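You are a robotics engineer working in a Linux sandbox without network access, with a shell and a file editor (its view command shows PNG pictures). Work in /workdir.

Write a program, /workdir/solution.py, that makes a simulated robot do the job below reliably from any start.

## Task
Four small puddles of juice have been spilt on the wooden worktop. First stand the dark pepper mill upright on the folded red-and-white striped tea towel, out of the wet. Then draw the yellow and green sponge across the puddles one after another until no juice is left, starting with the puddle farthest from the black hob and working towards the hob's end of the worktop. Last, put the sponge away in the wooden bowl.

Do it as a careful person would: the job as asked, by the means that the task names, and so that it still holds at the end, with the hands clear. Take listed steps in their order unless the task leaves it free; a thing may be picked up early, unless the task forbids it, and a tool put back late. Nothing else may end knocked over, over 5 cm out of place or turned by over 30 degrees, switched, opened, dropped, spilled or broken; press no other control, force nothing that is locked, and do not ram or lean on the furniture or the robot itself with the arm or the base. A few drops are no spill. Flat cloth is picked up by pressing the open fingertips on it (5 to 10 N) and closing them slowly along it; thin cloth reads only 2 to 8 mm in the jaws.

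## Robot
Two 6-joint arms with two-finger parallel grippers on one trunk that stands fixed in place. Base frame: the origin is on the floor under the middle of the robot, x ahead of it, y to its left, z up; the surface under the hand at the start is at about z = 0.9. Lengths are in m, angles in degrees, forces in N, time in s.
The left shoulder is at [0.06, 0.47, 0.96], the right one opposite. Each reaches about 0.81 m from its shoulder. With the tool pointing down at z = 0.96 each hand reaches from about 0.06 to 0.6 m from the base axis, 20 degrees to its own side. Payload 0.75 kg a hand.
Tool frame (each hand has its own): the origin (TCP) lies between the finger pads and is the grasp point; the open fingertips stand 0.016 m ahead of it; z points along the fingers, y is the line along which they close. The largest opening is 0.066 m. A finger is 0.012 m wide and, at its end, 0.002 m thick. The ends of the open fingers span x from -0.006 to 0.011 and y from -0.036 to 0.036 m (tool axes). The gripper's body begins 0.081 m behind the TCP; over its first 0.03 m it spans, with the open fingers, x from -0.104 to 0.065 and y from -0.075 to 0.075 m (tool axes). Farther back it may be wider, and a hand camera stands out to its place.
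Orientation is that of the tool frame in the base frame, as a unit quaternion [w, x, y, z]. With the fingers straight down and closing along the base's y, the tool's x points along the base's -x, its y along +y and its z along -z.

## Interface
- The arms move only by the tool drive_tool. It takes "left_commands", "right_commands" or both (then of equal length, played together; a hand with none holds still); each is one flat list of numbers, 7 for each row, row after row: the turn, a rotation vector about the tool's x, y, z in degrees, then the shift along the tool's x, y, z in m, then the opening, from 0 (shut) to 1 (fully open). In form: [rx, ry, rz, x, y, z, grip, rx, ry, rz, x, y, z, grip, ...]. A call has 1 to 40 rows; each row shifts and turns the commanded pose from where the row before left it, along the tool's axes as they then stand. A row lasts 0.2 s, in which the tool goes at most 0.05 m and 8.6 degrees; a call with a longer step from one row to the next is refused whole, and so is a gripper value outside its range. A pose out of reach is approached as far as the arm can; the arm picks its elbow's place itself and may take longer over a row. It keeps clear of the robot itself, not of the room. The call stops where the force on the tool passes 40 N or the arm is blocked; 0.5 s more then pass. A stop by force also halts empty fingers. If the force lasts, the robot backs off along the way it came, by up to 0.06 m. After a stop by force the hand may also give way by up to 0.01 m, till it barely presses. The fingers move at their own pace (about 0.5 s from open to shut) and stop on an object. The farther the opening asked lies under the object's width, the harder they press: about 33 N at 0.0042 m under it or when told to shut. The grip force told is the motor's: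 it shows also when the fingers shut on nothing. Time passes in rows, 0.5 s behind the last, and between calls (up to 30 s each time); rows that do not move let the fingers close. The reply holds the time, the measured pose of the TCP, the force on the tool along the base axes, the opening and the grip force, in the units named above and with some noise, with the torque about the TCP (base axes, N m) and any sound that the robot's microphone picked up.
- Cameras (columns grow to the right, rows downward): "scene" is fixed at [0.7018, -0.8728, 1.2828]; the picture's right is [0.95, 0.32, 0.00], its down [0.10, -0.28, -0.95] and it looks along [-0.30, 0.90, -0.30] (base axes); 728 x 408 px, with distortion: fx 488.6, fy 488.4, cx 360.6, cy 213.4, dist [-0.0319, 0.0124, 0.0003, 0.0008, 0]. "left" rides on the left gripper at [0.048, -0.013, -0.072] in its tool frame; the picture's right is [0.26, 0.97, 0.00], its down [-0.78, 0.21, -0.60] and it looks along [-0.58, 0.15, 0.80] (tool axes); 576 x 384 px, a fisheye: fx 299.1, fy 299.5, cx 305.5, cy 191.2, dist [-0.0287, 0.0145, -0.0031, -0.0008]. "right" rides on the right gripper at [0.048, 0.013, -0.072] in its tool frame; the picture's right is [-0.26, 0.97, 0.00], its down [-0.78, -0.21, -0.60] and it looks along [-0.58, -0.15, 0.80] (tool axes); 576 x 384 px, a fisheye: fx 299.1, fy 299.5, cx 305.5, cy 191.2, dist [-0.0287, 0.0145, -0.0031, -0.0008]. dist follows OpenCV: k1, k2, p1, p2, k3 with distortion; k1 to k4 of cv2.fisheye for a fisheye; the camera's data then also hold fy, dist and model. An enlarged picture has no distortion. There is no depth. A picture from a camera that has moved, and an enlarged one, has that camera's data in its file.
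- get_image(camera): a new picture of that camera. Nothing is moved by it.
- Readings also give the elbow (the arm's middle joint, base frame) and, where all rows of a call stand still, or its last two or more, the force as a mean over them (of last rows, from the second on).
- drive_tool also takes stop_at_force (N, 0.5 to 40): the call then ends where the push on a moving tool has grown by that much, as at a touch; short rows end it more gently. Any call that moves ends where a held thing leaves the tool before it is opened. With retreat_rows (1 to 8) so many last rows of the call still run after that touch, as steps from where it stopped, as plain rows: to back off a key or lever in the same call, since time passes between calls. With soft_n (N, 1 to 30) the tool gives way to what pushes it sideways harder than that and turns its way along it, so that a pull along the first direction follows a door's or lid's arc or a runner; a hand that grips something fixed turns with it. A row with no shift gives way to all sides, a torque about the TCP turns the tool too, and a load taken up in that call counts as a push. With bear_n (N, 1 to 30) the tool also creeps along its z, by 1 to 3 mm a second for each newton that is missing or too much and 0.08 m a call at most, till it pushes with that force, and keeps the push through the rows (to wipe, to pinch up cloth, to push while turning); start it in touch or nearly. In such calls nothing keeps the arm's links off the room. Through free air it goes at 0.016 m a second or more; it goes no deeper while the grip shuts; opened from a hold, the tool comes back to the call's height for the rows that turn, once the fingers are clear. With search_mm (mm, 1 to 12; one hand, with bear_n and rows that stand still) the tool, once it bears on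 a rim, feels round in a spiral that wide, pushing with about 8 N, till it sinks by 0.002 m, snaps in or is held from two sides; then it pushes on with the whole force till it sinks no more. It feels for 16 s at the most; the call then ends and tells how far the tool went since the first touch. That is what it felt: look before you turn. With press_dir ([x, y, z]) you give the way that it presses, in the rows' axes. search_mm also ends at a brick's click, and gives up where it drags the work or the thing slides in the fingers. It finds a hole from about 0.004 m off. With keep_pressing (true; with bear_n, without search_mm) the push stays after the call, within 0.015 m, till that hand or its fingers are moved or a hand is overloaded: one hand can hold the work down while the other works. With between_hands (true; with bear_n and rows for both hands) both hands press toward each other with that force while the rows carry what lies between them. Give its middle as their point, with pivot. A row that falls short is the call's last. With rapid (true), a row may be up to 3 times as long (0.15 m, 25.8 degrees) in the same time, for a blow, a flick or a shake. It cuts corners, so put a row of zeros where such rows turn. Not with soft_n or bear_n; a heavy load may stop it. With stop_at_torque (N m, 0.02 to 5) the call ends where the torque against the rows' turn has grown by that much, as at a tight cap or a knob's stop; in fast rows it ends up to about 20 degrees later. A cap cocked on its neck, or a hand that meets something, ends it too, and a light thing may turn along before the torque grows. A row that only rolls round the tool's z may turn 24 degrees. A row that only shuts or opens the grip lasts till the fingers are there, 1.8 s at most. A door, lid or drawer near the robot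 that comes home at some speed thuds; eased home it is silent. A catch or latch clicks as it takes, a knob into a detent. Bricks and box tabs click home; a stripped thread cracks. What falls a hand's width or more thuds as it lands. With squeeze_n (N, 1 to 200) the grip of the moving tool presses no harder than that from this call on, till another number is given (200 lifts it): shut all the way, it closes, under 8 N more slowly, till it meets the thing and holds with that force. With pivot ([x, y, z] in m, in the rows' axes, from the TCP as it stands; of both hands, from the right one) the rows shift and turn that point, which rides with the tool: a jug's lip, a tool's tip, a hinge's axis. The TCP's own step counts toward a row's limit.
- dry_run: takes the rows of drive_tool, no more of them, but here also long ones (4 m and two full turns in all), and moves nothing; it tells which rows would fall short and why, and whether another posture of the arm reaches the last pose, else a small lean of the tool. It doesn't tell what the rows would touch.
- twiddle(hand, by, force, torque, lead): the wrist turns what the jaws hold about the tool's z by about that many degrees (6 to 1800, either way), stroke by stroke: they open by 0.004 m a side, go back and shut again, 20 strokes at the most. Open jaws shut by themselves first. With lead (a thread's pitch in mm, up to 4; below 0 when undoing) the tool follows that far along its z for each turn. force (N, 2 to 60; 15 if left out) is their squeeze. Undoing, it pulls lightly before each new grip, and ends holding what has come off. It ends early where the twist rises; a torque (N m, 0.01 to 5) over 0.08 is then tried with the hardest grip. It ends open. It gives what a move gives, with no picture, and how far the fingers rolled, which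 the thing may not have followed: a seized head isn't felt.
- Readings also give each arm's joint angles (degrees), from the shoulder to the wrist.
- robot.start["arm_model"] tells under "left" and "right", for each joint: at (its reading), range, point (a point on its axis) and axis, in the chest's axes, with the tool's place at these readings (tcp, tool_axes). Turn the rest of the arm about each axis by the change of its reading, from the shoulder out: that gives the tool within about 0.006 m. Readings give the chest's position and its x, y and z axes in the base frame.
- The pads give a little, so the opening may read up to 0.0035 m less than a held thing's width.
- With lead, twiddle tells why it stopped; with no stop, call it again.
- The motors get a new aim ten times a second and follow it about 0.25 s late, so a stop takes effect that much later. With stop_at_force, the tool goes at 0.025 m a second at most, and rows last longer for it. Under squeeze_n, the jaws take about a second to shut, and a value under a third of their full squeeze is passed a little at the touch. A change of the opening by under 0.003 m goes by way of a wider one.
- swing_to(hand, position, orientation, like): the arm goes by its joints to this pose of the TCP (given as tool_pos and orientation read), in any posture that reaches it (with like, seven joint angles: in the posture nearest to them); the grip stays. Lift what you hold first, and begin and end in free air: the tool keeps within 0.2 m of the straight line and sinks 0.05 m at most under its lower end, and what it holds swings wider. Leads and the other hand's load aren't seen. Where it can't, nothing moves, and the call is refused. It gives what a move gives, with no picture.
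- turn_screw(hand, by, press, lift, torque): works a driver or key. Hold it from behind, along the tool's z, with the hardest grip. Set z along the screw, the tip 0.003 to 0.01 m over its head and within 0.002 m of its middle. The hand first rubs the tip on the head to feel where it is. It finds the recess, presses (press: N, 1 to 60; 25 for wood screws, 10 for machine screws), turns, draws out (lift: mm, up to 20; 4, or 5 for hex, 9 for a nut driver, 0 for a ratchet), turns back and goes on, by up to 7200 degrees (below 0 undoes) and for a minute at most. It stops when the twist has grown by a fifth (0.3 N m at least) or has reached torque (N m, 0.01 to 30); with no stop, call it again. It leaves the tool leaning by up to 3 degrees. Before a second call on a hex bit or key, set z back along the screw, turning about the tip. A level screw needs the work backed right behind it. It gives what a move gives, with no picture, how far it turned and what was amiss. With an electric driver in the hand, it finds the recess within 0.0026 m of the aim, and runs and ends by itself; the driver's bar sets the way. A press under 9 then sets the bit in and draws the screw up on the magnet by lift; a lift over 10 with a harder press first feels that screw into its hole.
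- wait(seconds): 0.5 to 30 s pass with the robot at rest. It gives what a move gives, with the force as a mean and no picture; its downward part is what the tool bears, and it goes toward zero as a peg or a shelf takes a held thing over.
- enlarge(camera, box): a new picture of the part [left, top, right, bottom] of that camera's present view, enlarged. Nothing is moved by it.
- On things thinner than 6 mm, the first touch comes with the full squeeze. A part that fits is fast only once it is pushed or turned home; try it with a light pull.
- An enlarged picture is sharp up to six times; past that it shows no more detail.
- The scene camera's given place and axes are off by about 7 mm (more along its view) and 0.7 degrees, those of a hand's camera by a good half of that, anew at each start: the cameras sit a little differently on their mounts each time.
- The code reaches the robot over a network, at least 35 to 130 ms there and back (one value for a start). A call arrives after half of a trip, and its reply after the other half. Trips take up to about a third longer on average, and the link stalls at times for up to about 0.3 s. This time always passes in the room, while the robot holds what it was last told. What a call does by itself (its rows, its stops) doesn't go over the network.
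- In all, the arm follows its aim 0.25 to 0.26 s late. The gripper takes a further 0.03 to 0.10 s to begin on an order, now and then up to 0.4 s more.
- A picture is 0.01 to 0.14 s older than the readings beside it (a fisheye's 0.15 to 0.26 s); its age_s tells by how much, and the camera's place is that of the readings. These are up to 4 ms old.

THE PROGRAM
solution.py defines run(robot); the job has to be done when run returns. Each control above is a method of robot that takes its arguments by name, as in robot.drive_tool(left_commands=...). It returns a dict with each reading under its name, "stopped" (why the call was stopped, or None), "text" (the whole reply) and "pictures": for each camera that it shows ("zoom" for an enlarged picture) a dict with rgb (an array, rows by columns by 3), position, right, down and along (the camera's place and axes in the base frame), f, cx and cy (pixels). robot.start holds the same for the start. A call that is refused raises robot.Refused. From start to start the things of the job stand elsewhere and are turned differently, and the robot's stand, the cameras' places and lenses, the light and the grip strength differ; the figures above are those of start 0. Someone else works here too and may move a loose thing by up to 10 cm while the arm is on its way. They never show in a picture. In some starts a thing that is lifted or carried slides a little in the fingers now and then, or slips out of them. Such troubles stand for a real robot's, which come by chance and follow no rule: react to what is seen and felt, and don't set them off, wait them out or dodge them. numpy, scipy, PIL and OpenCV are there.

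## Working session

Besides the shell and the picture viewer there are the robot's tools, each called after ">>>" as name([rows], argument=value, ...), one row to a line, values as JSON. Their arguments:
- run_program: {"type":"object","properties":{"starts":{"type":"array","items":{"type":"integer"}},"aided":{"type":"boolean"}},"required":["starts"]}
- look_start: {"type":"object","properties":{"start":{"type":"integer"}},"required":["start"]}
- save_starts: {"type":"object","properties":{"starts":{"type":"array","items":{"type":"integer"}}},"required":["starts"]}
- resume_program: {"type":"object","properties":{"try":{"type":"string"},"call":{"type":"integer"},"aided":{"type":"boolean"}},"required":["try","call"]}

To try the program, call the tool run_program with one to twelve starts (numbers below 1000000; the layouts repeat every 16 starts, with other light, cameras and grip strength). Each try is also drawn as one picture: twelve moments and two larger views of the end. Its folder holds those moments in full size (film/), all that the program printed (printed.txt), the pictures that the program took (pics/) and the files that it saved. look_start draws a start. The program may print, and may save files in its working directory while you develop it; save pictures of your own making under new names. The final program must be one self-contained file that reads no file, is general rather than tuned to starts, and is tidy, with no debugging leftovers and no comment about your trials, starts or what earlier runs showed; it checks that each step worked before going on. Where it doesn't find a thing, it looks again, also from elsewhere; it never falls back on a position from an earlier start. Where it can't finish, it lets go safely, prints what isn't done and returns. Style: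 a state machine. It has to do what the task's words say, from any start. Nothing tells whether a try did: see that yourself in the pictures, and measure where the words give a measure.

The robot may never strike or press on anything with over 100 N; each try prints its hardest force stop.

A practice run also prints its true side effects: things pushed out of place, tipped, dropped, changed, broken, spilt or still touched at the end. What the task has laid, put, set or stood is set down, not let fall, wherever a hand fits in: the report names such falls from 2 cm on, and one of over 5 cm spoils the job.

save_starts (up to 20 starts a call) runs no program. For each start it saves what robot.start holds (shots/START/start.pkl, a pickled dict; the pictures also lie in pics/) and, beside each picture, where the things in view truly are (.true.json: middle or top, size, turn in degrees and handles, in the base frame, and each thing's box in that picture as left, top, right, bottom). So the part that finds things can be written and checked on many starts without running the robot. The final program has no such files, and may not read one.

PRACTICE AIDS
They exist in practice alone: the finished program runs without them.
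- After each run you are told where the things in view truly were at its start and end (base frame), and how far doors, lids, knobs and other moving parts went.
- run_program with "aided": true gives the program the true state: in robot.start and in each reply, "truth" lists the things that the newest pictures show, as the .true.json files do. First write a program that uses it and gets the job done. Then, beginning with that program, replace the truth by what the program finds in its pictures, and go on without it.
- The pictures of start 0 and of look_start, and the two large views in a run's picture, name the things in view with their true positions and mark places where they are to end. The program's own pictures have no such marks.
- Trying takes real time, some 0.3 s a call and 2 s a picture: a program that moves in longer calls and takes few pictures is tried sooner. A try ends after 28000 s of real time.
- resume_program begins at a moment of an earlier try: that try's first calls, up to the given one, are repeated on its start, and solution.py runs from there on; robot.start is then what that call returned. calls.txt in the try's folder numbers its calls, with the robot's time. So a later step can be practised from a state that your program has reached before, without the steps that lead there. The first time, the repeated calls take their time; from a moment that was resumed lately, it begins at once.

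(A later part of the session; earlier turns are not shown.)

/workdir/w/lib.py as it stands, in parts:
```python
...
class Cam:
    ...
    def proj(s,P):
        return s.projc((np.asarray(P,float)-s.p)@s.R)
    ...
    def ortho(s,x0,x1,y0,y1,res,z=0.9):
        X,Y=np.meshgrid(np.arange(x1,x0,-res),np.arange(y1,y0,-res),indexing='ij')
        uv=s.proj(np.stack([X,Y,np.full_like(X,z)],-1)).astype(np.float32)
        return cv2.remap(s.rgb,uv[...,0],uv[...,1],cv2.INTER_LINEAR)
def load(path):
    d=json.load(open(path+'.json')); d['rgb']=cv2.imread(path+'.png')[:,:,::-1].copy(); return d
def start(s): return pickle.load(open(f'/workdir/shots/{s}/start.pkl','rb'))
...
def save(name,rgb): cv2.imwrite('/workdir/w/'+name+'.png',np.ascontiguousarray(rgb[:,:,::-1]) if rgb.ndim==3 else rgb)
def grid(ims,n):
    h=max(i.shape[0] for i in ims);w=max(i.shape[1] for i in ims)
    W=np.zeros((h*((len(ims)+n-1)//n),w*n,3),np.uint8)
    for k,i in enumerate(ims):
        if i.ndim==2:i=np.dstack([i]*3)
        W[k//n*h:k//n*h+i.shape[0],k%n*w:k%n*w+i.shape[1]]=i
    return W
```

```bash
cd /workdir/w; ls ../runs/003_start0; python3 -c "
from lib import *
L=pickle.load(open('../runs/003_start0/log.pkl','rb'))['log']
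for e in L[1:12]:
    st=e['st'];q=st['left_orientation'];R=Rot.from_quat(q[1:]+q[:1]).as_matrix()
    print(e['goal'][0],st['left_tool_pos'],st['left_joint angles'],Rot.from_matrix(R@e['goal'][1].T).as_rotvec(degrees=True).round(1),st['t'],[k for k in st if not k.startswith(('left_','right_','chest')) and k not in('t','stopped')])
ims=[]
for s in (0,1,4,5):
  L=pickle.load(open(f'../runs/003_start{s}/log.pkl','rb'))['log']
  for i in (4,16,19):
    c=Cam(L[i]['pic']);o=c.ortho(0.25,0.7,-0.3,0.3,0.0012)
    g=cv2.cvtColor(o,cv2.COLOR_RGB2GRAY).astype(np.float32)
    if i!=4:
      g=np.log(o[...,1]*1.+o[...,2]+10).astype(np.float32);h=cv2.GaussianBlur(g,(0,0),0.8)-cv2.GaussianBlur(g,(0,0),12); o=np.clip(128+h*1500,0,255).astype(np.uint8)
    ims.append(o)
save('a',grid(ims[:9],3))"
```

```text
calls.txt
film
film.png
log.pkl
pics
printed.txt
solution.py
[0.35, 0.35, 1.15] [0.3479, 0.3504, 1.1479] [22.9, -6.5, 0.0, 80.5, -0.5, 106.5, 22.5] [ 0.7  0.2 -0.2] 7.1 ["left joints allow a turn about the tool's z of"]
[0.4, 0.25, 1.15] [0.4043, 0.2494, 1.1515] [30.3, 22.4, 0.0, 41.1, 5.9, 125.0, 33.5] [ 0.1 -0.2  0.3] 9.1 ["left joints allow a turn about the tool's z of"]
[0.36, 0.12, 1.15] [0.388, 0.2073, 1.1495] [36.0, 25.3, 0.0, 36.7, 6.9, 125.7, 39.8] [ 0.1 -0.2  0.2] 10.6 ['left hand out of reach, approached as far as the arm can', "left joints allow a turn about the tool's z of"]
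[0.33, 0.0, 1.15] [0.3774, 0.1733, 1.1484] [40.6, 28.4, 0.0, 31.5, 6.6, 125.9, 44.5] [-0.2  7.9  0.2] 11.8 ['left hand out of reach, approached as far as the arm can', "left joints allow a turn about the tool's z of"]
[0.42, 0.02, 1.12] [0.3819, 0.1516, 1.143] [42.9, 32.6, 0.0, 24.8, 4.9, 126.0, 39.5] [ 5.7 14.5 38.5] 13.2 ['left hand out of reach, approached as far as the arm can', "left joints allow a turn about the tool's z of"]
[0.5, 0.02, 1.06] [0.499, 0.0195, 1.0622] [45.9, 40.9, 0.0, 32.3, -0.6, 76.6, 1.0] [-0.2 -0.3  0.2] 16.0 ["left joints allow a turn about the tool's z of"]
[0.52, 0.0, 1.02] [0.5208, -0.0039, 0.9931] [45.9, 36.7, 0.0, 57.9, -0.3, 43.0, 0.8] [ 1.7  2.  -0.4] 17.9 ["left joints allow a turn about the tool's z of"]
[0.42, 0.0, 0.98] [0.4219, 0.0005, 0.9827] [53.1, 28.1, 0.0, 70.1, -2.8, 51.1, 4.1] [-0.3 -1.1  0.1] 20.0 ["left joints allow a turn about the tool's z of"]
[0.42, 0.1, 0.97] [0.4176, 0.0984, 0.9724] [49.7, 20.6, 0.0, 80.9, -10.6, 61.4, 33.0] [-0.3  0.2 -0.3] 22.2 ["left joints allow a turn about the tool's z of"]
[0.42, 0.2, 1.05] [0.4197, 0.2017, 1.054] [44.1, -6.7, 0.0, 110.2, -28.4, 37.5, 41.1] [-0.2 -0.1  0.3] 24.4 ["left joints allow a turn about the tool's z of"]
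[0.42, 0.3, 1.1] [0.4158, 0.3035, 1.1056] [27.1, 0.4, 0.0, 81.5, -4.1, 88.2, 26.8] [-0.8 -0.7 -0.2] 26.9 ["left joints allow a turn about the tool's z of"]
```

View /workdir/w/a.png

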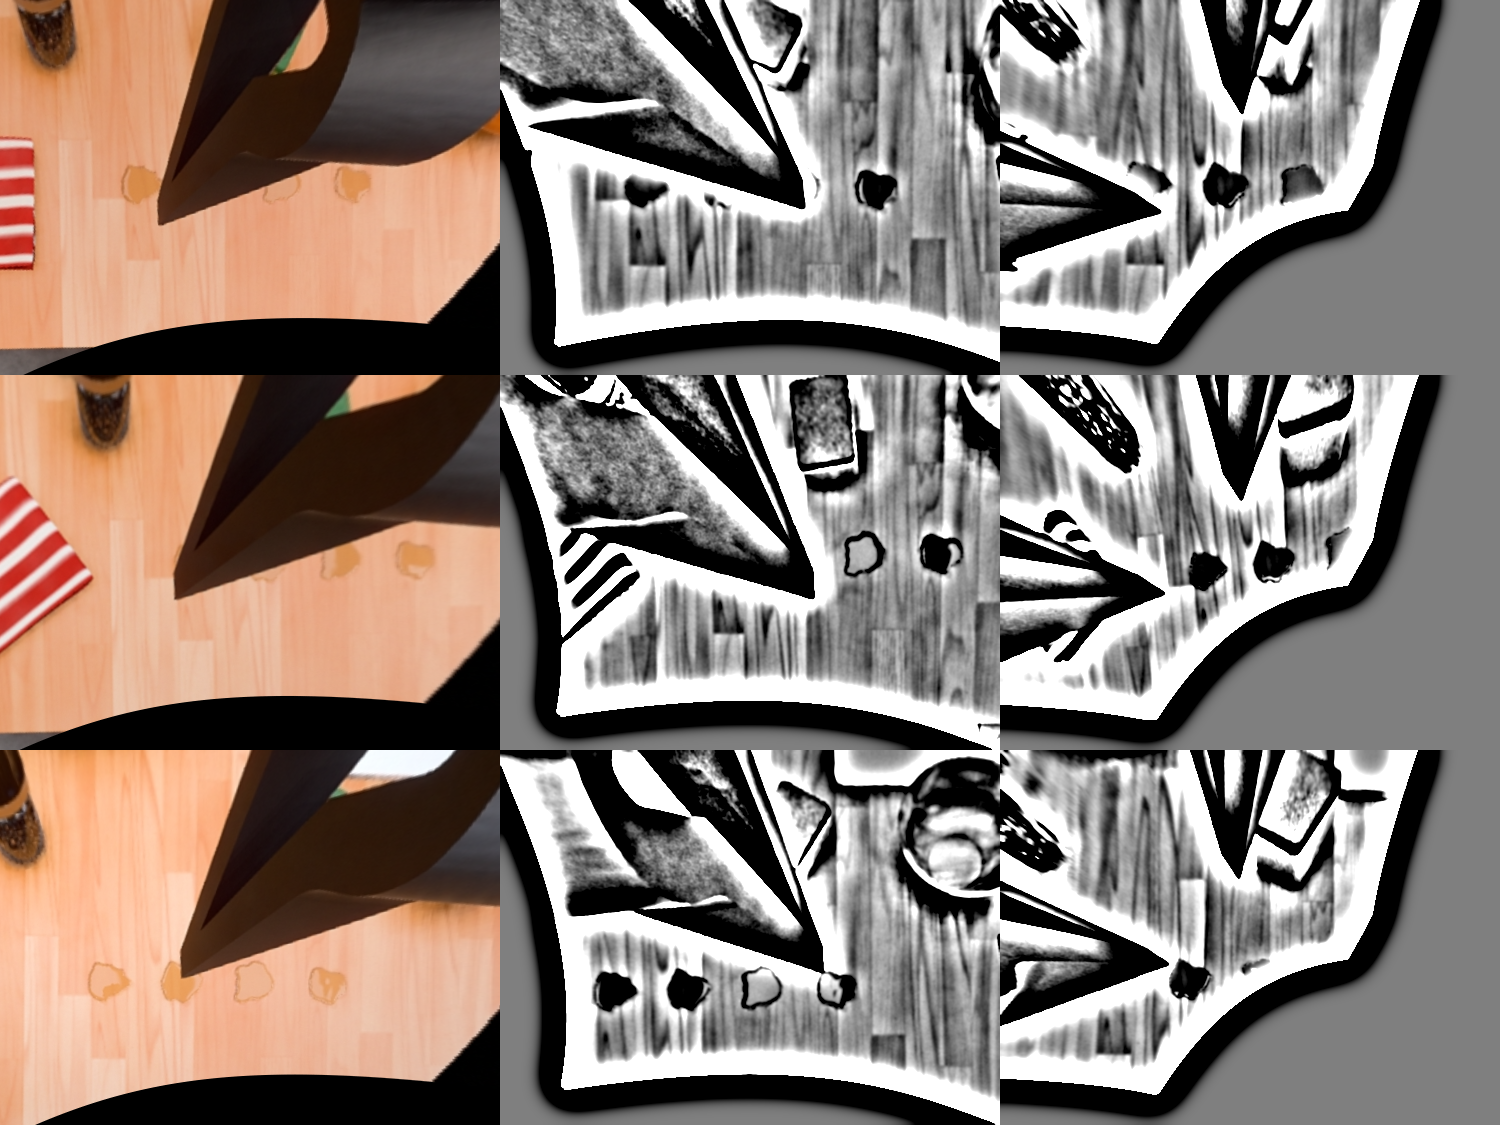

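```bash
cd /workdir/w; cat > reg.py <<'EOF'
from lib import *
from scipy.optimize import least_squares
import copy,time
X0,X1,Y0,Y1,RES=0.15,0.85,-0.6,0.6,0.0015
GX,GY=np.meshgrid(np.arange(X0,X1,RES),np.arange(Y0,Y1,RES),indexing='ij')
G=np.stack([GX,GY,np.full_like(GX,0.9)],-1).astype(np.float32)
def wood(rgb):
    f=cv2.GaussianBlur(rgb,(0,0),1).astype(np.float32); r,g,b=f[...,0],f[...,1],f[...,2]
    m=(r>140)&(g>0.5*r)&(g<0.93*r)&(b<g-4)&(b>0.25*r)
    return cv2.erode(m.astype(np.uint8),np.ones((7,7),np.uint8))
def feat(c):
    if not hasattr(c,'m'):
        c.m=wood(c.rgb); c.g=np.log(c.rgb[...,1].astype(np.float32)+c.rgb[...,2]+10)
    uv=c.proj(G).astype(np.float32)
    d=np.linalg.norm(G-c.p,axis=-1); gsd=d*d/(c.p[2]-0.9)/c.f[0]
    m=(cv2.remap(c.m,uv,None,cv2.INTER_NEAREST)*(gsd<0.006)).astype(np.float32)
    g=cv2.remap(c.g,uv,None,cv2.INTER_LINEAR)
    bl=lambda s:cv2.GaussianBlur(g*m,(0,0),s)/(cv2.GaussianBlur(m,(0,0),s)+1e-6)
    h=(bl(0.8)-bl(5))*m
    e=np.sqrt(cv2.GaussianBlur(h*h,(0,0),8)/(cv2.GaussianBlur(m,(0,0),8)+1e-6))+0.003
    return np.tanh(h/e/1.5).astype(np.float32),m
def match(A,B,search,half=16,step=16):
    (a,ma),(b,mb)=A,B; out=[]
    both=cv2.blur(ma*mb,(2*half+1,)*2)
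    gx=cv2.Sobel(a,cv2.CV_32F,0,1)/8;gy=cv2.Sobel(a,cv2.CV_32F,1,0)/8
    w=half+search
    for i in range(w,a.shape[0]-w,step):
        for j in range(w,a.shape[1]-w,step):
            if both[i,j]<0.7: continue
            sl=np.s_[i-half:i+half+1,j-half:j+half+1]
            s=cv2.matchTemplate(b[i-w:i+w+1,j-w:j+w+1],a[sl],cv2.TM_CCORR)/np.sqrt((a[sl]**2).sum()*np.maximum((a[sl]**2).sum()*0.6,cv2.boxFilter(b[i-w:i+w+1,j-w:j+w+1]**2,-1,(2*half+1,)*2,normalize=False)[half:-half,half:-half]))
            u,v=np.unravel_index(s.argmax(),s.shape)
            if s[u,v]<0.55 or min(u,v)==0 or max(u,v)==2*search: continue
            q=s[u-1:u+2,v-1:v+2]
            H=-np.array([[q[0,1]+q[2,1]-2*q[1,1],(q[0,0]+q[2,2]-q[0,2]-q[2,0])/4],[0,q[1,0]+q[1,2]-2*q[1,1]]]);H[1,0]=H[0,1]
            if np.linalg.eigvalsh(H)[0]<0.003: continue
            d=np.linalg.solve(H,[(q[2,1]-q[0,1])/2,(q[1,2]-q[1,0])/2])
            if abs(d).max()>1.5: continue
            P=G[i,j].astype(float); Q=P+np.array([u-search+d[0],v-search+d[1],0])*RES
            out.append((P,Q,np.linalg.cholesky(H/(1.05-s[u,v])).T,s[u,v]))
    return out
def onplane(p,R,r):
    d=np.einsum('...ij,...j->...i',R,r); return (p+d*((0.9-p[...,2])/d[...,2])[...,None])[...,:2]
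def BA(cams,M,scale,prior):
    I=np.array([m[0] for m in M]);J=np.array([m[1] for m in M]);ra=np.array([m[2] for m in M]);rb=np.array([m[3] for m in M]);W=np.array([m[4] for m in M])/RES
    n=len(cams);p=np.array([c.p for c in cams]);R=np.array([c.R for c in cams])
    def hitJ(k,r):
        d=np.einsum('nij,nj->ni',R[k],r);t=(0.9-p[k,2])/d[:,2];x=p[k]+d*t[:,None]
        A=np.zeros((len(k),2,3));A[:,0,0]=A[:,1,1]=1;A[:,:,2]=-d[:,:2]/d[:,2:]
        v=d*t[:,None]; K=np.cross(np.eye(3)[None],v[:,None,:]).transpose(0,2,1)
        return x[:,:2],np.concatenate([A,A@K],2)
    for it in range(15):
        xa,Ja=hitJ(I,ra);xb,Jb=hitJ(J,rb)
        r=np.einsum('nij,nj->ni',W,xa-xb);e=np.linalg.norm(r,axis=1)
        sc=scale*max(1,4-it*0.4)
        w=1/(1+(e/sc)**2)**2/max(scale,0.6)**2
        Jf=np.concatenate([W@Ja,-W@Jb],2);H=np.zeros((6*n,6*n));g=np.zeros(6*n)
        idx=np.concatenate([I[:,None]*6+np.arange(6),J[:,None]*6+np.arange(6)],1)
        np.add.at(H,(idx[:,:,None],idx[:,None,:]),np.einsum('n,nki,nkj->nij',w,Jf,Jf));np.add.at(g,idx,np.einsum('n,nki,nk->ni',w,Jf,r))
        for k,c in enumerate(cams):
            d=np.r_[p[k]-c.p0,Rot.from_matrix(R[k]@c.R0.T).as_rotvec()];iv=1/np.repeat(prior[k],3)**2
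            H[6*k:6*k+6,6*k:6*k+6]+=np.diag(iv);g[6*k:6*k+6]+=iv*d
        dx=-np.linalg.solve(H,g).reshape(n,6);p+=dx[:,:3];R=Rot.from_rotvec(dx[:,3:]).as_matrix()@R
    for k,c in enumerate(cams): c.p=p[k];c.R=R[k];c.n=(((I==k)|(J==k))&(e<1)).sum();c.nt=((I==k)|(J==k)).sum()
    return e
def solve(cams,prior):
    for c in cams: c.p0=c.p.copy();c.R0=c.R.copy()
    for search,scale in ((30,3),(14,1.5),(6,0.8),(4,0.6)):
        t=time.time();F=[feat(c) for c in cams];M=[]
        for i in range(len(cams)):
            for j in range(i):
                for P,Q,W,s in match(F[i],F[j],search):
                    u=(P-cams[i].p)@cams[i].R;v=(Q-cams[j].p)@cams[j].R
                    M.append((i,j,u,v,W))
        e=BA(cams,M,scale,prior);print(search,len(M),np.percentile(e,[25,50,75,90]).round(2),round(time.time()-t,1))
    return F
if __name__=='__main__':
    import sys
    s=int(sys.argv[1])
    D=pickle.load(open(f'../runs/003_start{s}/log.pkl','rb'));L=D['log']
    cams=[Cam(e['pic']) for e in L]
    F=solve(cams,[(0.007,0.012)]+[(0.006,0.06)]*(len(L)-1))
    for e,c in zip(L,cams):
        print(e['h'][0],e.get('goal',[0])[0],c.n,c.nt,'dp',((c.p-c.p0)*1000).round(1),'dR',Rot.from_matrix(c.R@c.R0.T).as_rotvec(degrees=True).round(1),e['st'][e['h']+'_joint angles'] if 'st' in e else '')
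    pickle.dump([(c.p,c.R) for c in cams],open(f'poses{s}.pkl','wb'))
    A=sum(f for f,m in F)/(sum(m for f,m in F)+1e-3)
    save('a',np.clip(128+A[::-1,::-1]*150,0,255).astype(np.uint8))
EOF
python3 reg.py 0
```

```text
30 16798 [0.13 0.24 0.43 0.83] 12.3
14 20266 [0.09 0.16 0.27 0.55] 18.9
6 19825 [0.09 0.15 0.25 0.44] 15.4
4 19310 [0.08 0.14 0.24 0.4 ] 14.5
s 0 1878 1912 dp [-8.9 11.9 -1.3] dR [-0.4 -0.4 -0.1] 
l [0.35, 0.35, 1.15] 1612 1626 dp [  2.  -13.3   3.7] dR [-3.   1.7 -0.1] [22.9, -6.5, 0.0, 80.5, -0.5, 106.5, 22.5]
l [0.4, 0.25, 1.15] 1940 1966 dp [ 3.5 -7.8  4.6] dR [-2.5  1.9 -0.8] [30.3, 22.4, 0.0, 41.1, 5.9, 125.0, 33.5]
l [0.36, 0.12, 1.15] 2138 2152 dp [ 4.1 -6.6  4.5] dR [-2.2  2.1 -0.9] [36.0, 25.3, 0.0, 36.7, 6.9, 125.7, 39.8]
l [0.33, 0.0, 1.15] 2294 2305 dp [ 4.5 -5.7  4.3] dR [-1.9  2.2 -1. ] [40.6, 28.4, 0.0, 31.5, 6.6, 125.9, 44.5]
l [0.42, 0.02, 1.12] 2328 2336 dp [ 3.1 -4.6  4.4] dR [-1.7  2.3 -1.1] [42.9, 32.6, 0.0, 24.8, 4.9, 126.0, 39.5]
l [0.5, 0.02, 1.06] 1719 1724 dp [-3.9  0.9  1.8] dR [-2.   2.6 -0.2] [45.9, 40.9, 0.0, 32.3, -0.6, 76.6, 1.0]
l [0.52, 0.0, 1.02] 1116 1125 dp [-4.1  2.1  2.3] dR [-2.1  2.7  1.1] [45.9, 36.7, 0.0, 57.9, -0.3, 43.0, 0.8]
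l [0.42, 0.0, 0.98] 1420 1426 dp [-1.9  0.7  3.2] dR [-1.7  2.8  1.3] [53.1, 28.1, 0.0, 70.1, -2.8, 51.1, 4.1]
l [0.42, 0.1, 0.97] 1068 1069 dp [-1.3 -5.6  4.9] dR [-1.8  2.7  1.6] [49.7, 20.6, 0.0, 80.9, -10.6, 61.4, 33.0]
l [0.42, 0.2, 1.05] 1667 1672 dp [-3.9 -6.7 -0.5] dR [-2.   2.4  1.9] [44.1, -6.7, 0.0, 110.2, -28.4, 37.5, 41.1]
l [0.42, 0.3, 1.1] 1486 1503 dp [ -0.6 -12.7   3.9] dR [-3.   1.9  0.4] [27.1, 0.4, 0.0, 81.5, -4.1, 88.2, 26.8]
r [0.35, -0.35, 1.15] 1309 1324 dp [  2.8   8.4 -11.7] dR [-0.8 -0.2  0.7] [22.8, -7.2, 0.0, 80.5, -0.5, 106.4, 22.4]
r [0.4, -0.25, 1.15] 1845 1857 dp [  0.3   7.  -12.2] dR [-0.7 -0.4  0.5] [30.4, 21.9, 0.0, 42.1, 5.9, 124.4, 33.7]
r [0.36, -0.12, 1.15] 2205 2228 dp [  0.9   5.8 -12.5] dR [-0.7 -0.4  0.4] [36.0, 25.2, 0.0, 37.0, 7.1, 125.7, 39.6]
r [0.33, -0.0, 1.15] 2389 2404 dp [  0.7   5.5 -12.4] dR [-0.7 -0.5  0.5] [40.6, 28.2, 0.0, 32.1, 6.9, 125.7, 44.2]
r [0.42, -0.02, 1.12] 2564 2578 dp [  0.5   4.9 -12.6] dR [-0.8 -0.4  0.4] [42.8, 32.2, 0.0, 25.8, 4.9, 125.6, 39.4]
r [0.5, -0.02, 1.06] 1249 1261 dp [-2.7  1.3 -8.1] dR [-1.  -1.   0.6] [46.0, 41.8, 0.0, 30.5, -0.6, 77.7, 0.9]
r [0.52, -0.0, 1.02] 924 932 dp [-2.2  1.2 -7.6] dR [-1.2 -1.   0.8] [45.7, 36.7, 0.0, 58.6, -0.2, 42.1, 0.4]
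r [0.42, -0.0, 0.98] 1480 1488 dp [-0.1  0.9 -8.3] dR [-0.9 -1.2  1. ] [53.1, 28.1, 0.0, 70.0, -2.7, 51.5, 4.3]
r [0.42, -0.1, 0.97] 1147 1159 dp [ 0.8  2.5 -8.1] dR [-1.1 -0.8  1. ] [49.7, 20.5, 0.0, 81.0, -10.9, 61.0, 33.4]
r [0.42, -0.2, 1.05] 1487 1495 dp [ 2.5  5.5 -8.1] dR [-1.4 -0.9  1. ] [44.1, -6.5, 0.0, 109.7, -27.7, 38.2, 40.5]
r [0.42, -0.3, 1.1] 1051 1078 dp [  1.8   7.3 -10.5] dR [-1.  -0.4  0.8] [27.1, -0.2, 0.0, 81.8, -4.3, 88.0, 26.5]
```

View /workdir/w/a.png

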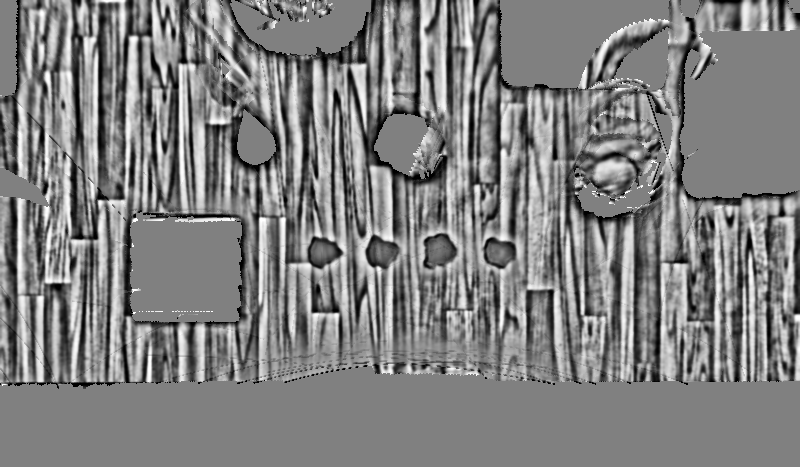

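```bash
cd /workdir/w; (python3 reg.py 1 > r1.txt & python3 reg.py 4 > r4.txt; wait; python3 reg.py 5 > r5.txt); for s in 1 4 5; do cut -c1-95 r$s.txt | sed -n '4,6p;9p;11,13p;15p;17p;20p;22,24p;26p'; done
cat > kin.py <<'EOF'
from lib import *
from scipy.optimize import least_squares
def q2R(q): return Rot.from_quat([q[1],q[2],q[3],q[0]]).as_matrix()
def fk(m,q):
    R=np.eye(3);t=np.zeros(3);ax=[];pt=[]
    for a,p,q0,qq in zip(m['axis'],m['point'],m['at'],q):
        a=np.array(a);p=np.array(p)
        if not a.any(): continue
        a=R@a/np.linalg.norm(a);p=R@p+t;ax.append(a);pt.append(p+[0,0,0.96])
        S=Rot.from_rotvec(a*np.radians(qq-q0)).as_matrix();R=S@R;t=S@(t-p)+p
    return R@m['tcp']+t+[0,0,0.96],R@np.array(m['tool_axes']).T,np.array(ax),np.array(pt)
if __name__=='__main__':
  for s in (0,1,4,5):
    D=pickle.load(open(f'../runs/003_start{s}/log.pkl','rb'));L=D['log'];P=pickle.load(open(f'poses{s}.pkl','rb'))
    data=[]
    for e,(p,R) in zip(L[1:],P[1:]):
        h=e['h'];c=Cam(e['pic']);tp,tR,ax,pt=fk(D['start']['arm_model'][h],e['st'][h+'_joint angles'])
        J=np.vstack([np.cross(ax,c.p-pt).T,ax.T])
        data.append((h=='right',c.p,c.R,p,R,J,q2R(e['st'][h+'_orientation']),tp-e['st'][h+'_tool_pos']))
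    print('fk err',np.abs([d[-1] for d in data]).max(0).round(4))
    def res(x,full=False):
        out=[];yaw=Rot.from_rotvec([0,0,x[2]]).as_matrix();o=np.array([.5,0,.9])
        for r,p0,R0,p,R,J,tR,_ in data:
            y=x[4+12*r:16+12*r];d=J@y[:6]
            pp=yaw@(p-o)*(1+x[3])+o+[x[0],x[1],0]
            out.append(np.r_[(pp-p0-d[:3]-tR@y[6:9])/0.001,(Rot.from_matrix(yaw@R@R0.T).as_rotvec()-d[3:]-tR@y[9:12])/0.0035])
        if full: return np.array(out)
        sg=np.r_[[0.03]*6,[0.004]*3,[0.02]*3]
        return np.r_[np.ravel(out),x[4:]/np.r_[sg,sg]]
    x=least_squares(res,np.zeros(28)).x;r=res(x,True)
    print(s,'gauge',x[:4].round(4),'rms mm',r[:,:3].std(0).round(2),'deg',(r[:,3:].std(0)*0.2).round(2))
    for k in (0,1):
        y=x[4+12*k:16+12*k];print('   ',np.degrees(y[:6]).round(2),(y[6:9]*1000).round(1),np.degrees(y[9:]).round(2))
EOF
python3 kin.py
```

```text
4 19127 [0.09 0.15 0.26 0.43] 17.7
s 0 1615 1652 dp [-14.1 -25.6  -7.5] dR [0.7 0.6 0.6] 
l [0.35, 0.35, 1.15] 1716 1737 dp [ 2.3 -5.9 -6.2] dR [-0.4  0.8 -0.7] [23.1, -6.6, 0.0, 80.7, 
l [0.33, 0.0, 1.15] 2385 2415 dp [ 3.5  0.7 -5.5] dR [-0.2  0.9 -0.9] [40.5, 28.2, 0.0, 31.9, 6
l [0.5, 0.02, 1.06] 1402 1409 dp [ 0.6  1.9 -3.4] dR [ 0.2  0.4 -0.5] [46.2, 40.1, 0.0, 34.0, -
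l [0.52, 0.0, 1.02] 988 997 dp [ 0.1  1.5 -1.6] dR [ 0.3  0.5 -0. ] [45.9, 37.1, 0.0, 57.4, -0.
l [0.42, 0.0, 0.98] 1069 1074 dp [ 3.   1.7 -1.6] dR [ 0.2  0.4 -0.3] [52.8, 28.1, 0.0, 70.1, -
l [0.42, 0.2, 1.05] 1581 1594 dp [ 2.1 -2.4 -3.9] dR [0.4 0.5 0.2] [44.2, -6.3, 0.0, 109.2, -27
r [0.35, -0.35, 1.15] 1598 1617 dp [ 0.9  8.6 -5.4] dR [ 6.  -0.   0.3] [22.8, -6.6, 0.0, 80.2,
r [0.33, -0.0, 1.15] 2167 2202 dp [ 0.3 -0.7 -3.8] dR [5.6 1.7 0.9] [41.1, 27.4, 0.0, 33.1, 6.7
r [0.5, -0.02, 1.06] 1290 1291 dp [-5.1 -1.   1.5] dR [5.2 2.3 0.2] [46.1, 42.8, 0.0, 29.6, -0.
r [0.52, -0.0, 1.02] 941 941 dp [-2.6 -0.9  4.7] dR [ 5.3  2.1 -1.6] [45.8, 35.7, 0.0, 59.7, -0
r [0.42, -0.0, 0.98] 1397 1401 dp [-1.5  1.6  3.6] dR [ 5.   2.9 -1.7] [53.1, 28.0, 0.0, 69.8, 
r [0.42, -0.2, 1.05] 1453 1457 dp [-2.8  5.6  0.4] dR [ 5.3  2.3 -1.2] [44.2, -6.5, 0.0, 110.2,
4 17402 [0.09 0.15 0.26 0.42] 16.1
s 0 2589 2616 dp [ 5.4  6.5 -7.5] dR [-0.  -0.9  0.1] 
l [0.35, 0.35, 1.15] 1295 1316 dp [  4.3 -10.8  -5.4] dR [-1.1 -0.   0.8] [23.1, -6.8, 0.0, 81.
l [0.33, 0.0, 1.15] 2357 2369 dp [ 4.4 -4.6 -5.1] dR [-1.   0.5  0.7] [41.7, 28.9, 0.0, 30.8, 6
l [0.5, 0.02, 1.06] 1182 1184 dp [ 1.  -4.9 -1.2] dR [-1.3  0.7  0.5] [45.9, 44.3, 0.0, 26.8, -
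l [0.52, 0.0, 1.02] 825 835 dp [ 0.5 -4.8  0.7] dR [-1.4  0.8  0.7] [45.8, 35.3, 0.0, 59.2, -0.
l [0.42, 0.0, 0.98] 1000 1004 dp [ 2.2 -6.   0.6] dR [-1.3  0.9  0.9] [53.2, 28.1, 0.0, 70.0, -
l [0.42, 0.2, 1.05] 1460 1474 dp [ 2.1 -9.3 -0.9] dR [-1.6  0.7  0.6] [43.9, -6.8, 0.0, 110.2, 
r [0.35, -0.35, 1.15] 1253 1268 dp [ 1.5 11.2 -2.7] dR [-1.5 -1.6 -0.1] [23.0, -7.3, 0.0, 80.1,
r [0.33, -0.0, 1.15] 1927 1956 dp [-0.2  9.1 -3.1] dR [-0.9 -1.7 -0.5] [40.9, 27.8, 0.0, 32.8, 
r [0.5, -0.02, 1.06] 1275 1277 dp [-8.3  1.6 -1.4] dR [-0.6 -2.  -0.2] [45.6, 41.5, 0.0, 30.9, 
r [0.52, -0.0, 1.02] 1092 1095 dp [-9.4  0.7 -0.7] dR [-0.6 -2.   0.5] [46.0, 36.8, 0.0, 58.8, 
r [0.42, -0.0, 0.98] 1206 1207 dp [-6.2  0.1  0.4] dR [-0.4 -2.1  0.7] [52.9, 28.1, 0.0, 70.0, 
r [0.42, -0.2, 1.05] 1116 1119 dp [-6.2  7.3 -0.7] dR [-0.7 -1.9  1.1] [43.9, -7.1, 0.0, 110.8,
4 17855 [0.09 0.15 0.26 0.42] 15.9
s 0 2777 2784 dp [-20.9   4.1 -12.8] dR [-0.  -0.5 -0.7] 
l [0.35, 0.35, 1.15] 1432 1437 dp [  0.  -10.    0.6] dR [-2.8  0.7 -0.3] [22.8, -6.0, 0.0, 80.
l [0.33, 0.0, 1.15] 2054 2064 dp [ 2.5 -1.   2.5] dR [-2.2  1.4 -0.6] [39.9, 27.3, 0.0, 33.5, 7
l [0.5, 0.02, 1.06] 1499 1507 dp [-4.5 -0.1  1.4] dR [-2.4  1.8 -0.5] [45.9, 41.3, 0.0, 31.1, -
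l [0.52, 0.0, 1.02] 1045 1053 dp [-4.2 -0.3  2.6] dR [-2.5  1.9  0.5] [45.9, 36.9, 0.0, 58.3, -
l [0.42, 0.0, 0.98] 1223 1229 dp [-2.5 -0.4  3.4] dR [-2.2  2.1  0.6] [53.3, 27.9, 0.0, 69.8, -
l [0.42, 0.2, 1.05] 1539 1542 dp [-3.5 -6.  -0.5] dR [-2.4  1.6  1. ] [43.9, -6.9, 0.0, 110.2, 
r [0.35, -0.35, 1.15] 945 961 dp [  5.1   4.4 -11. ] dR [-2.4 -1.3  0.8] [22.5, -7.0, 0.0, 80.6
r [0.33, -0.0, 1.15] 2209 2232 dp [  3.3   2.  -12.4] dR [-1.5 -1.7  0.1] [41.0, 28.1, 0.0, 32.
r [0.5, -0.02, 1.06] 1213 1217 dp [ 0.1  3.6 -5.3] dR [-2.  -2.5  0.7] [46.0, 41.3, 0.0, 31.8, 
r [0.52, -0.0, 1.02] 1015 1019 dp [-0.9  4.  -2.4] dR [-2.3 -2.8  1.7] [45.9, 36.6, 0.0, 58.1, 
r [0.42, -0.0, 0.98] 1148 1157 dp [ 2.2  4.1 -3.7] dR [-1.8 -2.8  2. ] [53.0, 27.9, 0.0, 70.5, 
r [0.42, -0.2, 1.05] 1207 1223 dp [ 4.2  5.  -1.8] dR [-2.4 -2.4  2.3] [44.0, -7.3, 0.0, 110.7,
fk err [0.0006 0.0006 0.0006]
0 gauge [0.001  0.0033 0.0034 0.0228] rms mm [0.36 0.31 0.45] deg [0.08 0.06 0.03]
    [-1.22  0.2  -0.27  3.49  0.67 -0.01] [ 2.1 -3.2 -8.8] [ 0.08 -0.23  0.2 ]
    [ 0.29  0.18  0.09 -0.96  0.01 -0.43] [0.9 3.7 2.8] [-0.01 -0.17 -0.42]
fk err [0.0006 0.0004 0.0006]
1 gauge [0.0086 0.007  0.008  0.0271] rms mm [0.98 0.77 0.38] deg [0.06 0.12 0.09]
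    [-1.01  0.01  0.22  0.86  0.52 -0.88] [-2.2  4.1 -2.8] [-0.01 -0.24  0.15]
    [-1.22 -0.11 -0.18  5.12 -2.22 -0.21] [-2.8  0.1 -1.3] [-0.5   0.41 -0.13]
fk err [0.0005 0.0005 0.0009]
4 gauge [0.0026 0.0023 0.0007 0.0227] rms mm [0.32 0.58 0.22] deg [0.04 0.07 0.05]
    [-0.28 -0.09 -0.1   0.84 -0.53  0.59] [-1.7 -0.1 -0.7] [ 0.16  0.37 -0.21]
    [ 0.59  0.12 -0.04 -1.79 -0.79  0.27] [ 2.9  4.6 -6.3] [ 0.19 -0.24 -0.13]
fk err [0.0005 0.0004 0.0005]
5 gauge [0.0038 0.0028 0.005  0.0211] rms mm [0.54 0.78 0.33] deg [0.04 0.11 0.08]
    [-0.84 -0.13 -0.05  2.87  0.23  0.01] [ 0.4 -0.4 -5.1] [ 0.36 -0.43  0.05]
    [ 0.86  0.16 -0.16 -2.95 -0.25 -0.66] [-4.5  0.2  2.5] [-0.15  0.02 -0.36]
```

```bash
cd /workdir; cat > solution.py <<'EOF'
import numpy as np, pickle
from scipy.spatial.transform import Rotation as Rot
def q2R(q): return Rot.from_quat([q[1],q[2],q[3],q[0]]).as_matrix()
def toolR(head,tilt):
    return (Rot.from_euler('z',head,degrees=True)*Rot.from_euler('y',180-tilt,degrees=True)).as_matrix()
def rows(p0,R0,p1,R1,g,step=0.02):
    rv=Rot.from_matrix(R0.T@R1).as_rotvec(degrees=True)
    n=int(max(1,np.ceil(np.linalg.norm(p1-p0)/step),np.ceil(np.linalg.norm(rv)/7)))
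    out=[];R=R0
    for i in range(n):
        out+=list(rv/n)+list(R.T@(p1-p0)/n)+[g]
        R=R@Rot.from_rotvec(rv/n,degrees=True).as_matrix()
    return [float(x) for x in out]
def run(robot):
    st=robot.start; log=[]
    cmd={h:(np.array(st[h+'_tool_pos']),q2R(st[h+'_orientation'])) for h in ('left','right')}
    def go(h,p,R,g=1.0,tag=''):
        nonlocal st
        st=robot.drive_tool(**{h+'_commands':rows(*cmd[h],np.array(p),R,g)})
        cmd[h]=(np.array(p),R)
        log.append(dict(h=h,st={k:v for k,v in st.items() if k not in('pictures','truth')},goal=(np.array(p),R),tag=tag))
    h='right'
    def pol(D,a,z,t,da=0): return [0.06+D*np.cos(np.radians(a)),-0.47+D*np.sin(np.radians(a)),z],toolR(a+da,t)
    go('left',[0.25,0.55,1.15],toolR(0,0))
    go(h,*pol(0.45,60,1.12,30))
    for D,t in ((0.45,30),(0.6,40),(0.70,50),(0.735,50)):
        go(h,*pol(D,60,1.02,t),tag=f'D{D}')
        for z in (1.0,0.98,0.97,0.975,0.98,0.985,0.99,1.0,1.01,1.02,1.015,1.01,1.005,1.0,0.99,0.98): go(h,*pol(D,60,z,t),tag='z')
        for a in (61,62,61.75,61.5,61.25,61,60.5,60,60.25,60.5): go(h,*pol(D,a,0.98,t),tag='a')
        for d in (0.01,0.02,0.03,0.05,0.04,0.03,0.02,0): go(h,*pol(D-d,60,0.98,t),tag='r')
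    rg=np.random.default_rng(0)
    for i in range(40):
        go(h,*pol(rg.uniform(0.4,0.6),rg.uniform(52,66),rg.uniform(1.0,1.06),rg.uniform(25,50),rg.uniform(-35,25)),tag='rand')
    pickle.dump(dict(start={k:v for k,v in robot.start.items() if k!='pictures'},log=log),open('log.pkl','wb'))
EOF
```

```text
(no output)
```

>>> run_program(starts=[8,9], aided=true)

```text
start 8: the program ran to its end; ended at 201 s after 182 calls; force stops 2, the hardest at 40 N; side effects: folded tea towel was pushed out of place; picture: runs/004_start8/film.png
truly, at the start (base frame, m): pepper mill middle [0.582, 0.122, 0.937], turned -40.0 degrees; folded tea towel middle [0.401, 0.2, 0.908], turned 118.0 degrees; sponge middle [0.622, -0.183, 0.916]; wooden bowl middle [0.575, -0.37, 0.931], turned -173.0 degrees
truly, at the end (base frame, m): pepper mill middle [0.582, 0.122, 0.937], turned -40.0 degrees; folded tea towel middle [0.382, 0.148, 0.908], turned 116.0 degrees; sponge middle [0.622, -0.183, 0.916]; wooden bowl middle [0.575, -0.37, 0.931], turned -173.0 degrees; head of the pepper mill middle [0.582, 0.122, 1.004], turned to 0.0 degrees (shut 0.0, open 360.0); top of the pepper mill middle [0.582, 0.122, 0.972], turned -40.0 degrees; tied bunch of rosemary middle [0.659, 0.173, 1.055], turned -89.0 degrees; faceted glass middle [0.672, 0.163, 0.948], turned -40.0 degrees
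truly, parts that move: head of the pepper mill turns from 0 (shut) to 360 (open) degrees: 0 at the start, 0 to 0 on the way, 0 at the end

start 9: the program ran to its end; ended at 185 s after 182 calls; force stops 0; side effects: none; picture: runs/004_start9/film.png
truly, at the start (base frame, m): pepper mill middle [0.582, 0.122, 0.937], turned -40.0 degrees; folded tea towel middle [0.409, 0.296, 0.908], turned 23.0 degrees; sponge middle [0.563, -0.11, 0.916]; wooden bowl middle [0.471, -0.399, 0.931], turned -3.0 degrees
truly, at the end (base frame, m): pepper mill middle [0.582, 0.122, 0.937], turned -40.0 degrees; folded tea towel middle [0.409, 0.296, 0.908], turned 23.0 degrees; sponge middle [0.563, -0.11, 0.916]; wooden bowl middle [0.471, -0.399, 0.931], turned -3.0 degrees; head of the pepper mill middle [0.582, 0.122, 1.004], turned to 0.0 degrees (shut 0.0, open 360.0); top of the pepper mill middle [0.582, 0.122, 0.972], turned -40.0 degrees; tied bunch of rosemary middle [0.659, 0.173, 1.055], turned -89.0 degrees; faceted glass middle [0.672, 0.163, 0.948], turned -40.0 degrees
truly, parts that move: head of the pepper mill turns from 0 (shut) to 360 (open) degrees: 0 at the start, 0 to 0 on the way, 0 at the end
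```

```bash
cd /workdir/w; python3 -c "
from lib import *
from kin import q2R
for s in (8,9):
  L=pickle.load(open(f'../runs/004_start{s}/log.pkl','rb'))['log']
  for k,e in enumerate(L[1:142]):
    st=e['st'];p=np.array(st['right_tool_pos']);g=e['goal'][0];u=g[:2]-[0.06,-0.47];D=np.linalg.norm(u);u/=D;B=np.array([[u[0],u[1],0],[-u[1],u[0],0],[0,0,1]])
    if (s==9 and (k<36 and k%1==0 and e['tag']!='r' and k<20 or 71<=k<106)) or st['stopped']: print(s,k,e['tag'],'D%.3f a%.2f z%.3f'%(D,np.degrees(np.arctan2(u[1],u[0])),g[2]),(B@(p-g)*1000).round(1),(B@st['right_wrist_force']).round(),st['right_joint angles'][:2],st['right_joint angles'][3],st['right_joint angles'][5],st['stopped'] or '', st['text'][:300] if st['stopped'] else '')
"
```

```text
8 108 z D0.735 a60.00 z0.980 [ -5.8  -0.6 -36.9] [-9.  0. -1.] [60.0, 56.3] 33.4 43.1 stopped in row 2 (right hand): the force on the tool passed its limit at 40 N (the readings are from after the stop); the commanded pose is now the measured one t: 102.9
left_tool_pos: [0.2494, 0.5507, 1.1507]
left_orientation: [0.0, -0.001, 1.0, 0.0]
left_wrist_force: [0.4, 0.2, 0.6]
left_wrist_torque: [-0.01, 0.03, -0.02]
left_finger_gap: 0.0662
left_grasp_force: 0.0
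left_joint angles: [-23.1, -26.1, 0.0, 97.7, 0.0, 108.5, -23.1]
left_elbow: [-0.0124, 0.4
8 121 z D0.735 a60.00 z0.990 [ -6.   -0.5 -56.3] [ 1. -0. -1.] [60.1, 58.1] 30.8 45.4 stopped in row 1 (right hand): the force on the tool passed its limit at 40 N (the readings are from after the stop); the commanded pose is now the measured one t: 114.5
left_tool_pos: [0.2493, 0.5507, 1.1508]
left_orientation: [0.0, -0.001, 1.0, 0.0]
left_wrist_force: [0.0, 0.4, 0.1]
left_wrist_torque: [-0.01, -0.02, 0.0]
left_finger_gap: 0.0662
left_grasp_force: 0.0
left_joint angles: [-23.1, -26.1, 0.0, 97.7, 0.0, 108.5, -23.1]
left_elbow: [-0.0124, 0.43
9 0  D0.450 a60.00 z1.120 [ 2.2 -2.6 -7.6] [15. -0.  7.] [59.8, -0.4] 85.1 66.7  
9 1 D0.45 D0.450 a60.00 z1.020 [ 0.1 -0.6  5.1] [3. 0. 6.] [60.0, -0.7] 102.9 47.6  
9 2 z D0.450 a60.00 z1.000 [ 0.2 -0.1  7.7] [0. 0. 6.] [60.0, 0.0] 105.6 43.8  
9 3 z D0.450 a60.00 z0.980 [ 1.3 -0.6  7.4] [1. 1. 7.] [60.0, 1.3] 108.0 40.2  
9 4 z D0.450 a60.00 z0.970 [ 1.7 -0.3  7.5] [ 1. -1.  6.] [60.0, 2.0] 109.2 38.2  
9 5 z D0.450 a60.00 z0.975 [ 0.3 -0.4  1.5] [-2. -1. -0.] [60.0, 2.0] 109.2 38.5  
9 6 z D0.450 a60.00 z0.980 [-2.4 -0.5 -5. ] [-7. -0. -6.] [60.0, 2.0] 109.2 39.4  
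9 7 z D0.450 a60.00 z0.985 [-2.  -0.5 -7.6] [-3.  0. -7.] [60.0, 2.0] 108.7 40.3  
9 8 z D0.450 a60.00 z0.990 [ -2.1  -0.4 -10.4] [-1. -0. -7.] [60.0, 2.0] 108.1 41.3  
9 9 z D0.450 a60.00 z1.000 [ -1.9  -0.4 -12.3] [ 1. -1. -8.] [60.0, 1.7] 106.7 43.1  
9 10 z D0.450 a60.00 z1.010 [ -1.8  -0.6 -12.2] [ 1. -1. -8.] [60.0, 1.1] 105.4 45.1  
9 11 z D0.450 a60.00 z1.020 [ -1.6  -0.4 -11.8] [ 2.  0. -8.] [60.0, 0.7] 103.9 47.0  
9 12 z D0.450 a60.00 z1.015 [-0.2 -0.6 -5.9] [14.  1.  3.] [60.0, 0.6] 103.9 46.6  
9 13 z D0.450 a60.00 z1.010 [ 0.  -0.7 -3.3] [12.  2.  4.] [60.0, 0.6] 104.6 45.5  
9 14 z D0.450 a60.00 z1.005 [-0.5 -0.4 -1.7] [9. 1. 4.] [60.0, 0.6] 105.3 44.6  
9 15 z D0.450 a60.00 z1.000 [-0.1 -0.5  0.7] [ 6. -0.  4.] [60.0, 0.6] 106.0 43.5  
9 16 z D0.450 a60.00 z0.990 [-0.1 -0.5  6.1] [ 3. -0.  6.] [60.0, 0.6] 107.1 41.9  
9 17 z D0.450 a60.00 z0.980 [-0.1 -0.4  6.9] [1. 1. 6.] [60.0, 1.1] 108.4 40.0  
9 18 a D0.450 a61.00 z0.980 [ 0.3 -1.8  5.1] [-0. -0.  5.] [60.9, 1.3] 108.4 39.8  
9 19 a D0.450 a62.00 z0.980 [-0.1 -1.6  4.8] [-1. -1.  4.] [61.9, 1.3] 108.5 39.8  
9 71 D0.7 D0.700 a60.00 z1.020 [-1.2  0.1 -0.4] [-26.   1.  -6.] [60.0, 42.4] 46.1 41.8  
9 72 z D0.700 a60.00 z1.000 [ 1.2 -0.1  5.7] [5. 1. 6.] [60.0, 42.9] 48.2 38.8  
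9 73 z D0.700 a60.00 z0.980 [1.7 0.3 5.3] [3. 1. 5.] [60.0, 43.4] 51.2 35.3  
9 74 z D0.700 a60.00 z0.970 [0.8 0.2 5.3] [4. 1. 6.] [60.0, 43.4] 53.0 33.4  
9 75 z D0.700 a60.00 z0.975 [ 0.5  0.3 -0.5] [ 0. -0.  1.] [60.0, 43.4] 53.1 33.5  
9 76 z D0.700 a60.00 z0.980 [-0.7  0.3 -5.9] [-21.   0.  -5.] [60.0, 43.4] 52.8 34.4  
9 77 z D0.700 a60.00 z0.985 [-0.6  0.1 -7.4] [-19.  -0.  -4.] [60.0, 43.4] 52.1 35.3  
9 78 z D0.700 a60.00 z0.990 [-0.3  0.1 -8.1] [-18.   1.  -6.] [60.0, 43.4] 51.3 36.1  
9 79 z D0.700 a60.00 z1.000 [ 0.2 -0.1 -8.6] [-19.   1.  -5.] [60.0, 43.4] 49.5 37.9  
9 80 z D0.700 a60.00 z1.010 [ -0.   -0.  -10.5] [-18.  -1.  -5.] [60.0, 43.4] 47.9 39.7  
9 81 z D0.700 a60.00 z1.020 [ 0.3 -0.  -8.9] [-19.   1.  -6.] [60.0, 43.3] 45.8 41.7  
9 82 z D0.700 a60.00 z1.015 [ 1.3 -0.2 -3. ] [12. -0.  5.] [60.0, 43.4] 45.8 41.3  
9 83 z D0.700 a60.00 z1.010 [ 1.3 -0.1 -3.4] [12.  0.  6.] [60.0, 43.4] 46.8 40.3  
9 84 z D0.700 a60.00 z1.005 [ 2.2 -0.   0.1] [8. 1. 5.] [60.0, 43.4] 47.2 39.6  
9 85 z D0.700 a60.00 z1.000 [ 1.6 -0.1 -1.3] [ 9. -1.  6.] [60.0, 43.4] 48.3 38.6  
9 86 z D0.700 a60.00 z0.990 [ 1.6 -0.   1.7] [7. 1. 6.] [60.0, 43.4] 49.7 37.0  
9 87 z D0.700 a60.00 z0.980 [ 0.9 -0.   1.1] [8. 0. 5.] [60.0, 43.5] 51.6 35.1  
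9 88 a D0.700 a61.00 z0.980 [ 0.8 -2.1 -0.3] [7. 1. 5.] [60.9, 43.5] 51.8 35.1  
9 89 a D0.700 a62.00 z0.980 [ 1.  -2.3 -0.9] [ 9. -1.  5.] [61.9, 43.5] 52.0 34.6  
9 90 a D0.700 a61.75 z0.980 [ 0.7  1.2 -2.9] [-5. -1.  1.] [61.9, 43.5] 52.3 34.5  
9 91 a D0.700 a61.50 z0.980 [-0.4  1.9 -3.3] [-20.  -1.  -3.] [61.7, 43.5] 52.1 35.1  
9 92 a D0.700 a61.25 z0.980 [-0.5  1.2 -3.4] [-23.  -0.  -4.] [61.3, 43.5] 52.1 35.2  
9 93 a D0.700 a61.00 z0.980 [-0.5  2.1 -3.5] [-23.  -0.  -3.] [61.2, 43.5] 52.0 35.3  
9 94 a D0.700 a60.50 z0.980 [ 0.5  1.7 -1.7] [-4. -0.  0.] [60.7, 43.5] 52.0 34.8  
9 95 a D0.700 a60.00 z0.980 [ 0.7  0.6 -2.1] [1. 2. 2.] [60.1, 43.6] 52.0 34.8  
9 96 a D0.700 a60.25 z0.980 [ 0.7 -2.3 -2.3] [ 4. -0.  3.] [60.1, 43.6] 52.0 34.8  
9 97 a D0.700 a60.50 z0.980 [ 0.5 -1.8 -2.6] [-18.  -1.  -2.] [60.5, 43.6] 52.0 34.8  
9 98 r D0.690 a60.00 z0.980 [  2.3   2.3 -25.5] [27.  1. -1.] [60.2, 43.1] 56.3 32.8  
9 99 r D0.680 a60.00 z0.980 [  1.8   1.9 -23.7] [26.  0. -0.] [60.2, 40.4] 61.1 30.6  
9 100 r D0.670 a60.00 z0.980 [  2.1   0.7 -23.5] [24.  0. -1.] [60.1, 38.1] 65.2 28.8  
9 101 r D0.650 a60.00 z0.980 [  2.    1.1 -21.2] [21. -0. -2.] [60.1, 33.6] 72.8 25.6  
9 102 r D0.660 a60.00 z0.980 [-1.8  1.  -5.3] [-15.   0.  -3.] [60.1, 33.5] 70.5 26.5  
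9 103 r D0.670 a60.00 z0.980 [-1.5  0.7 -0.6] [-21.  -1.  -3.] [60.1, 35.4] 66.5 28.3  
9 104 r D0.680 a60.00 z0.980 [-0.9  0.9 -0.3] [-22.  -1.  -3.] [60.1, 37.8] 62.2 30.2  
9 105 r D0.700 a60.00 z0.980 [-0.   0.8  0.2] [-23.  -0.  -3.] [60.1, 43.2] 52.3 34.7  
```

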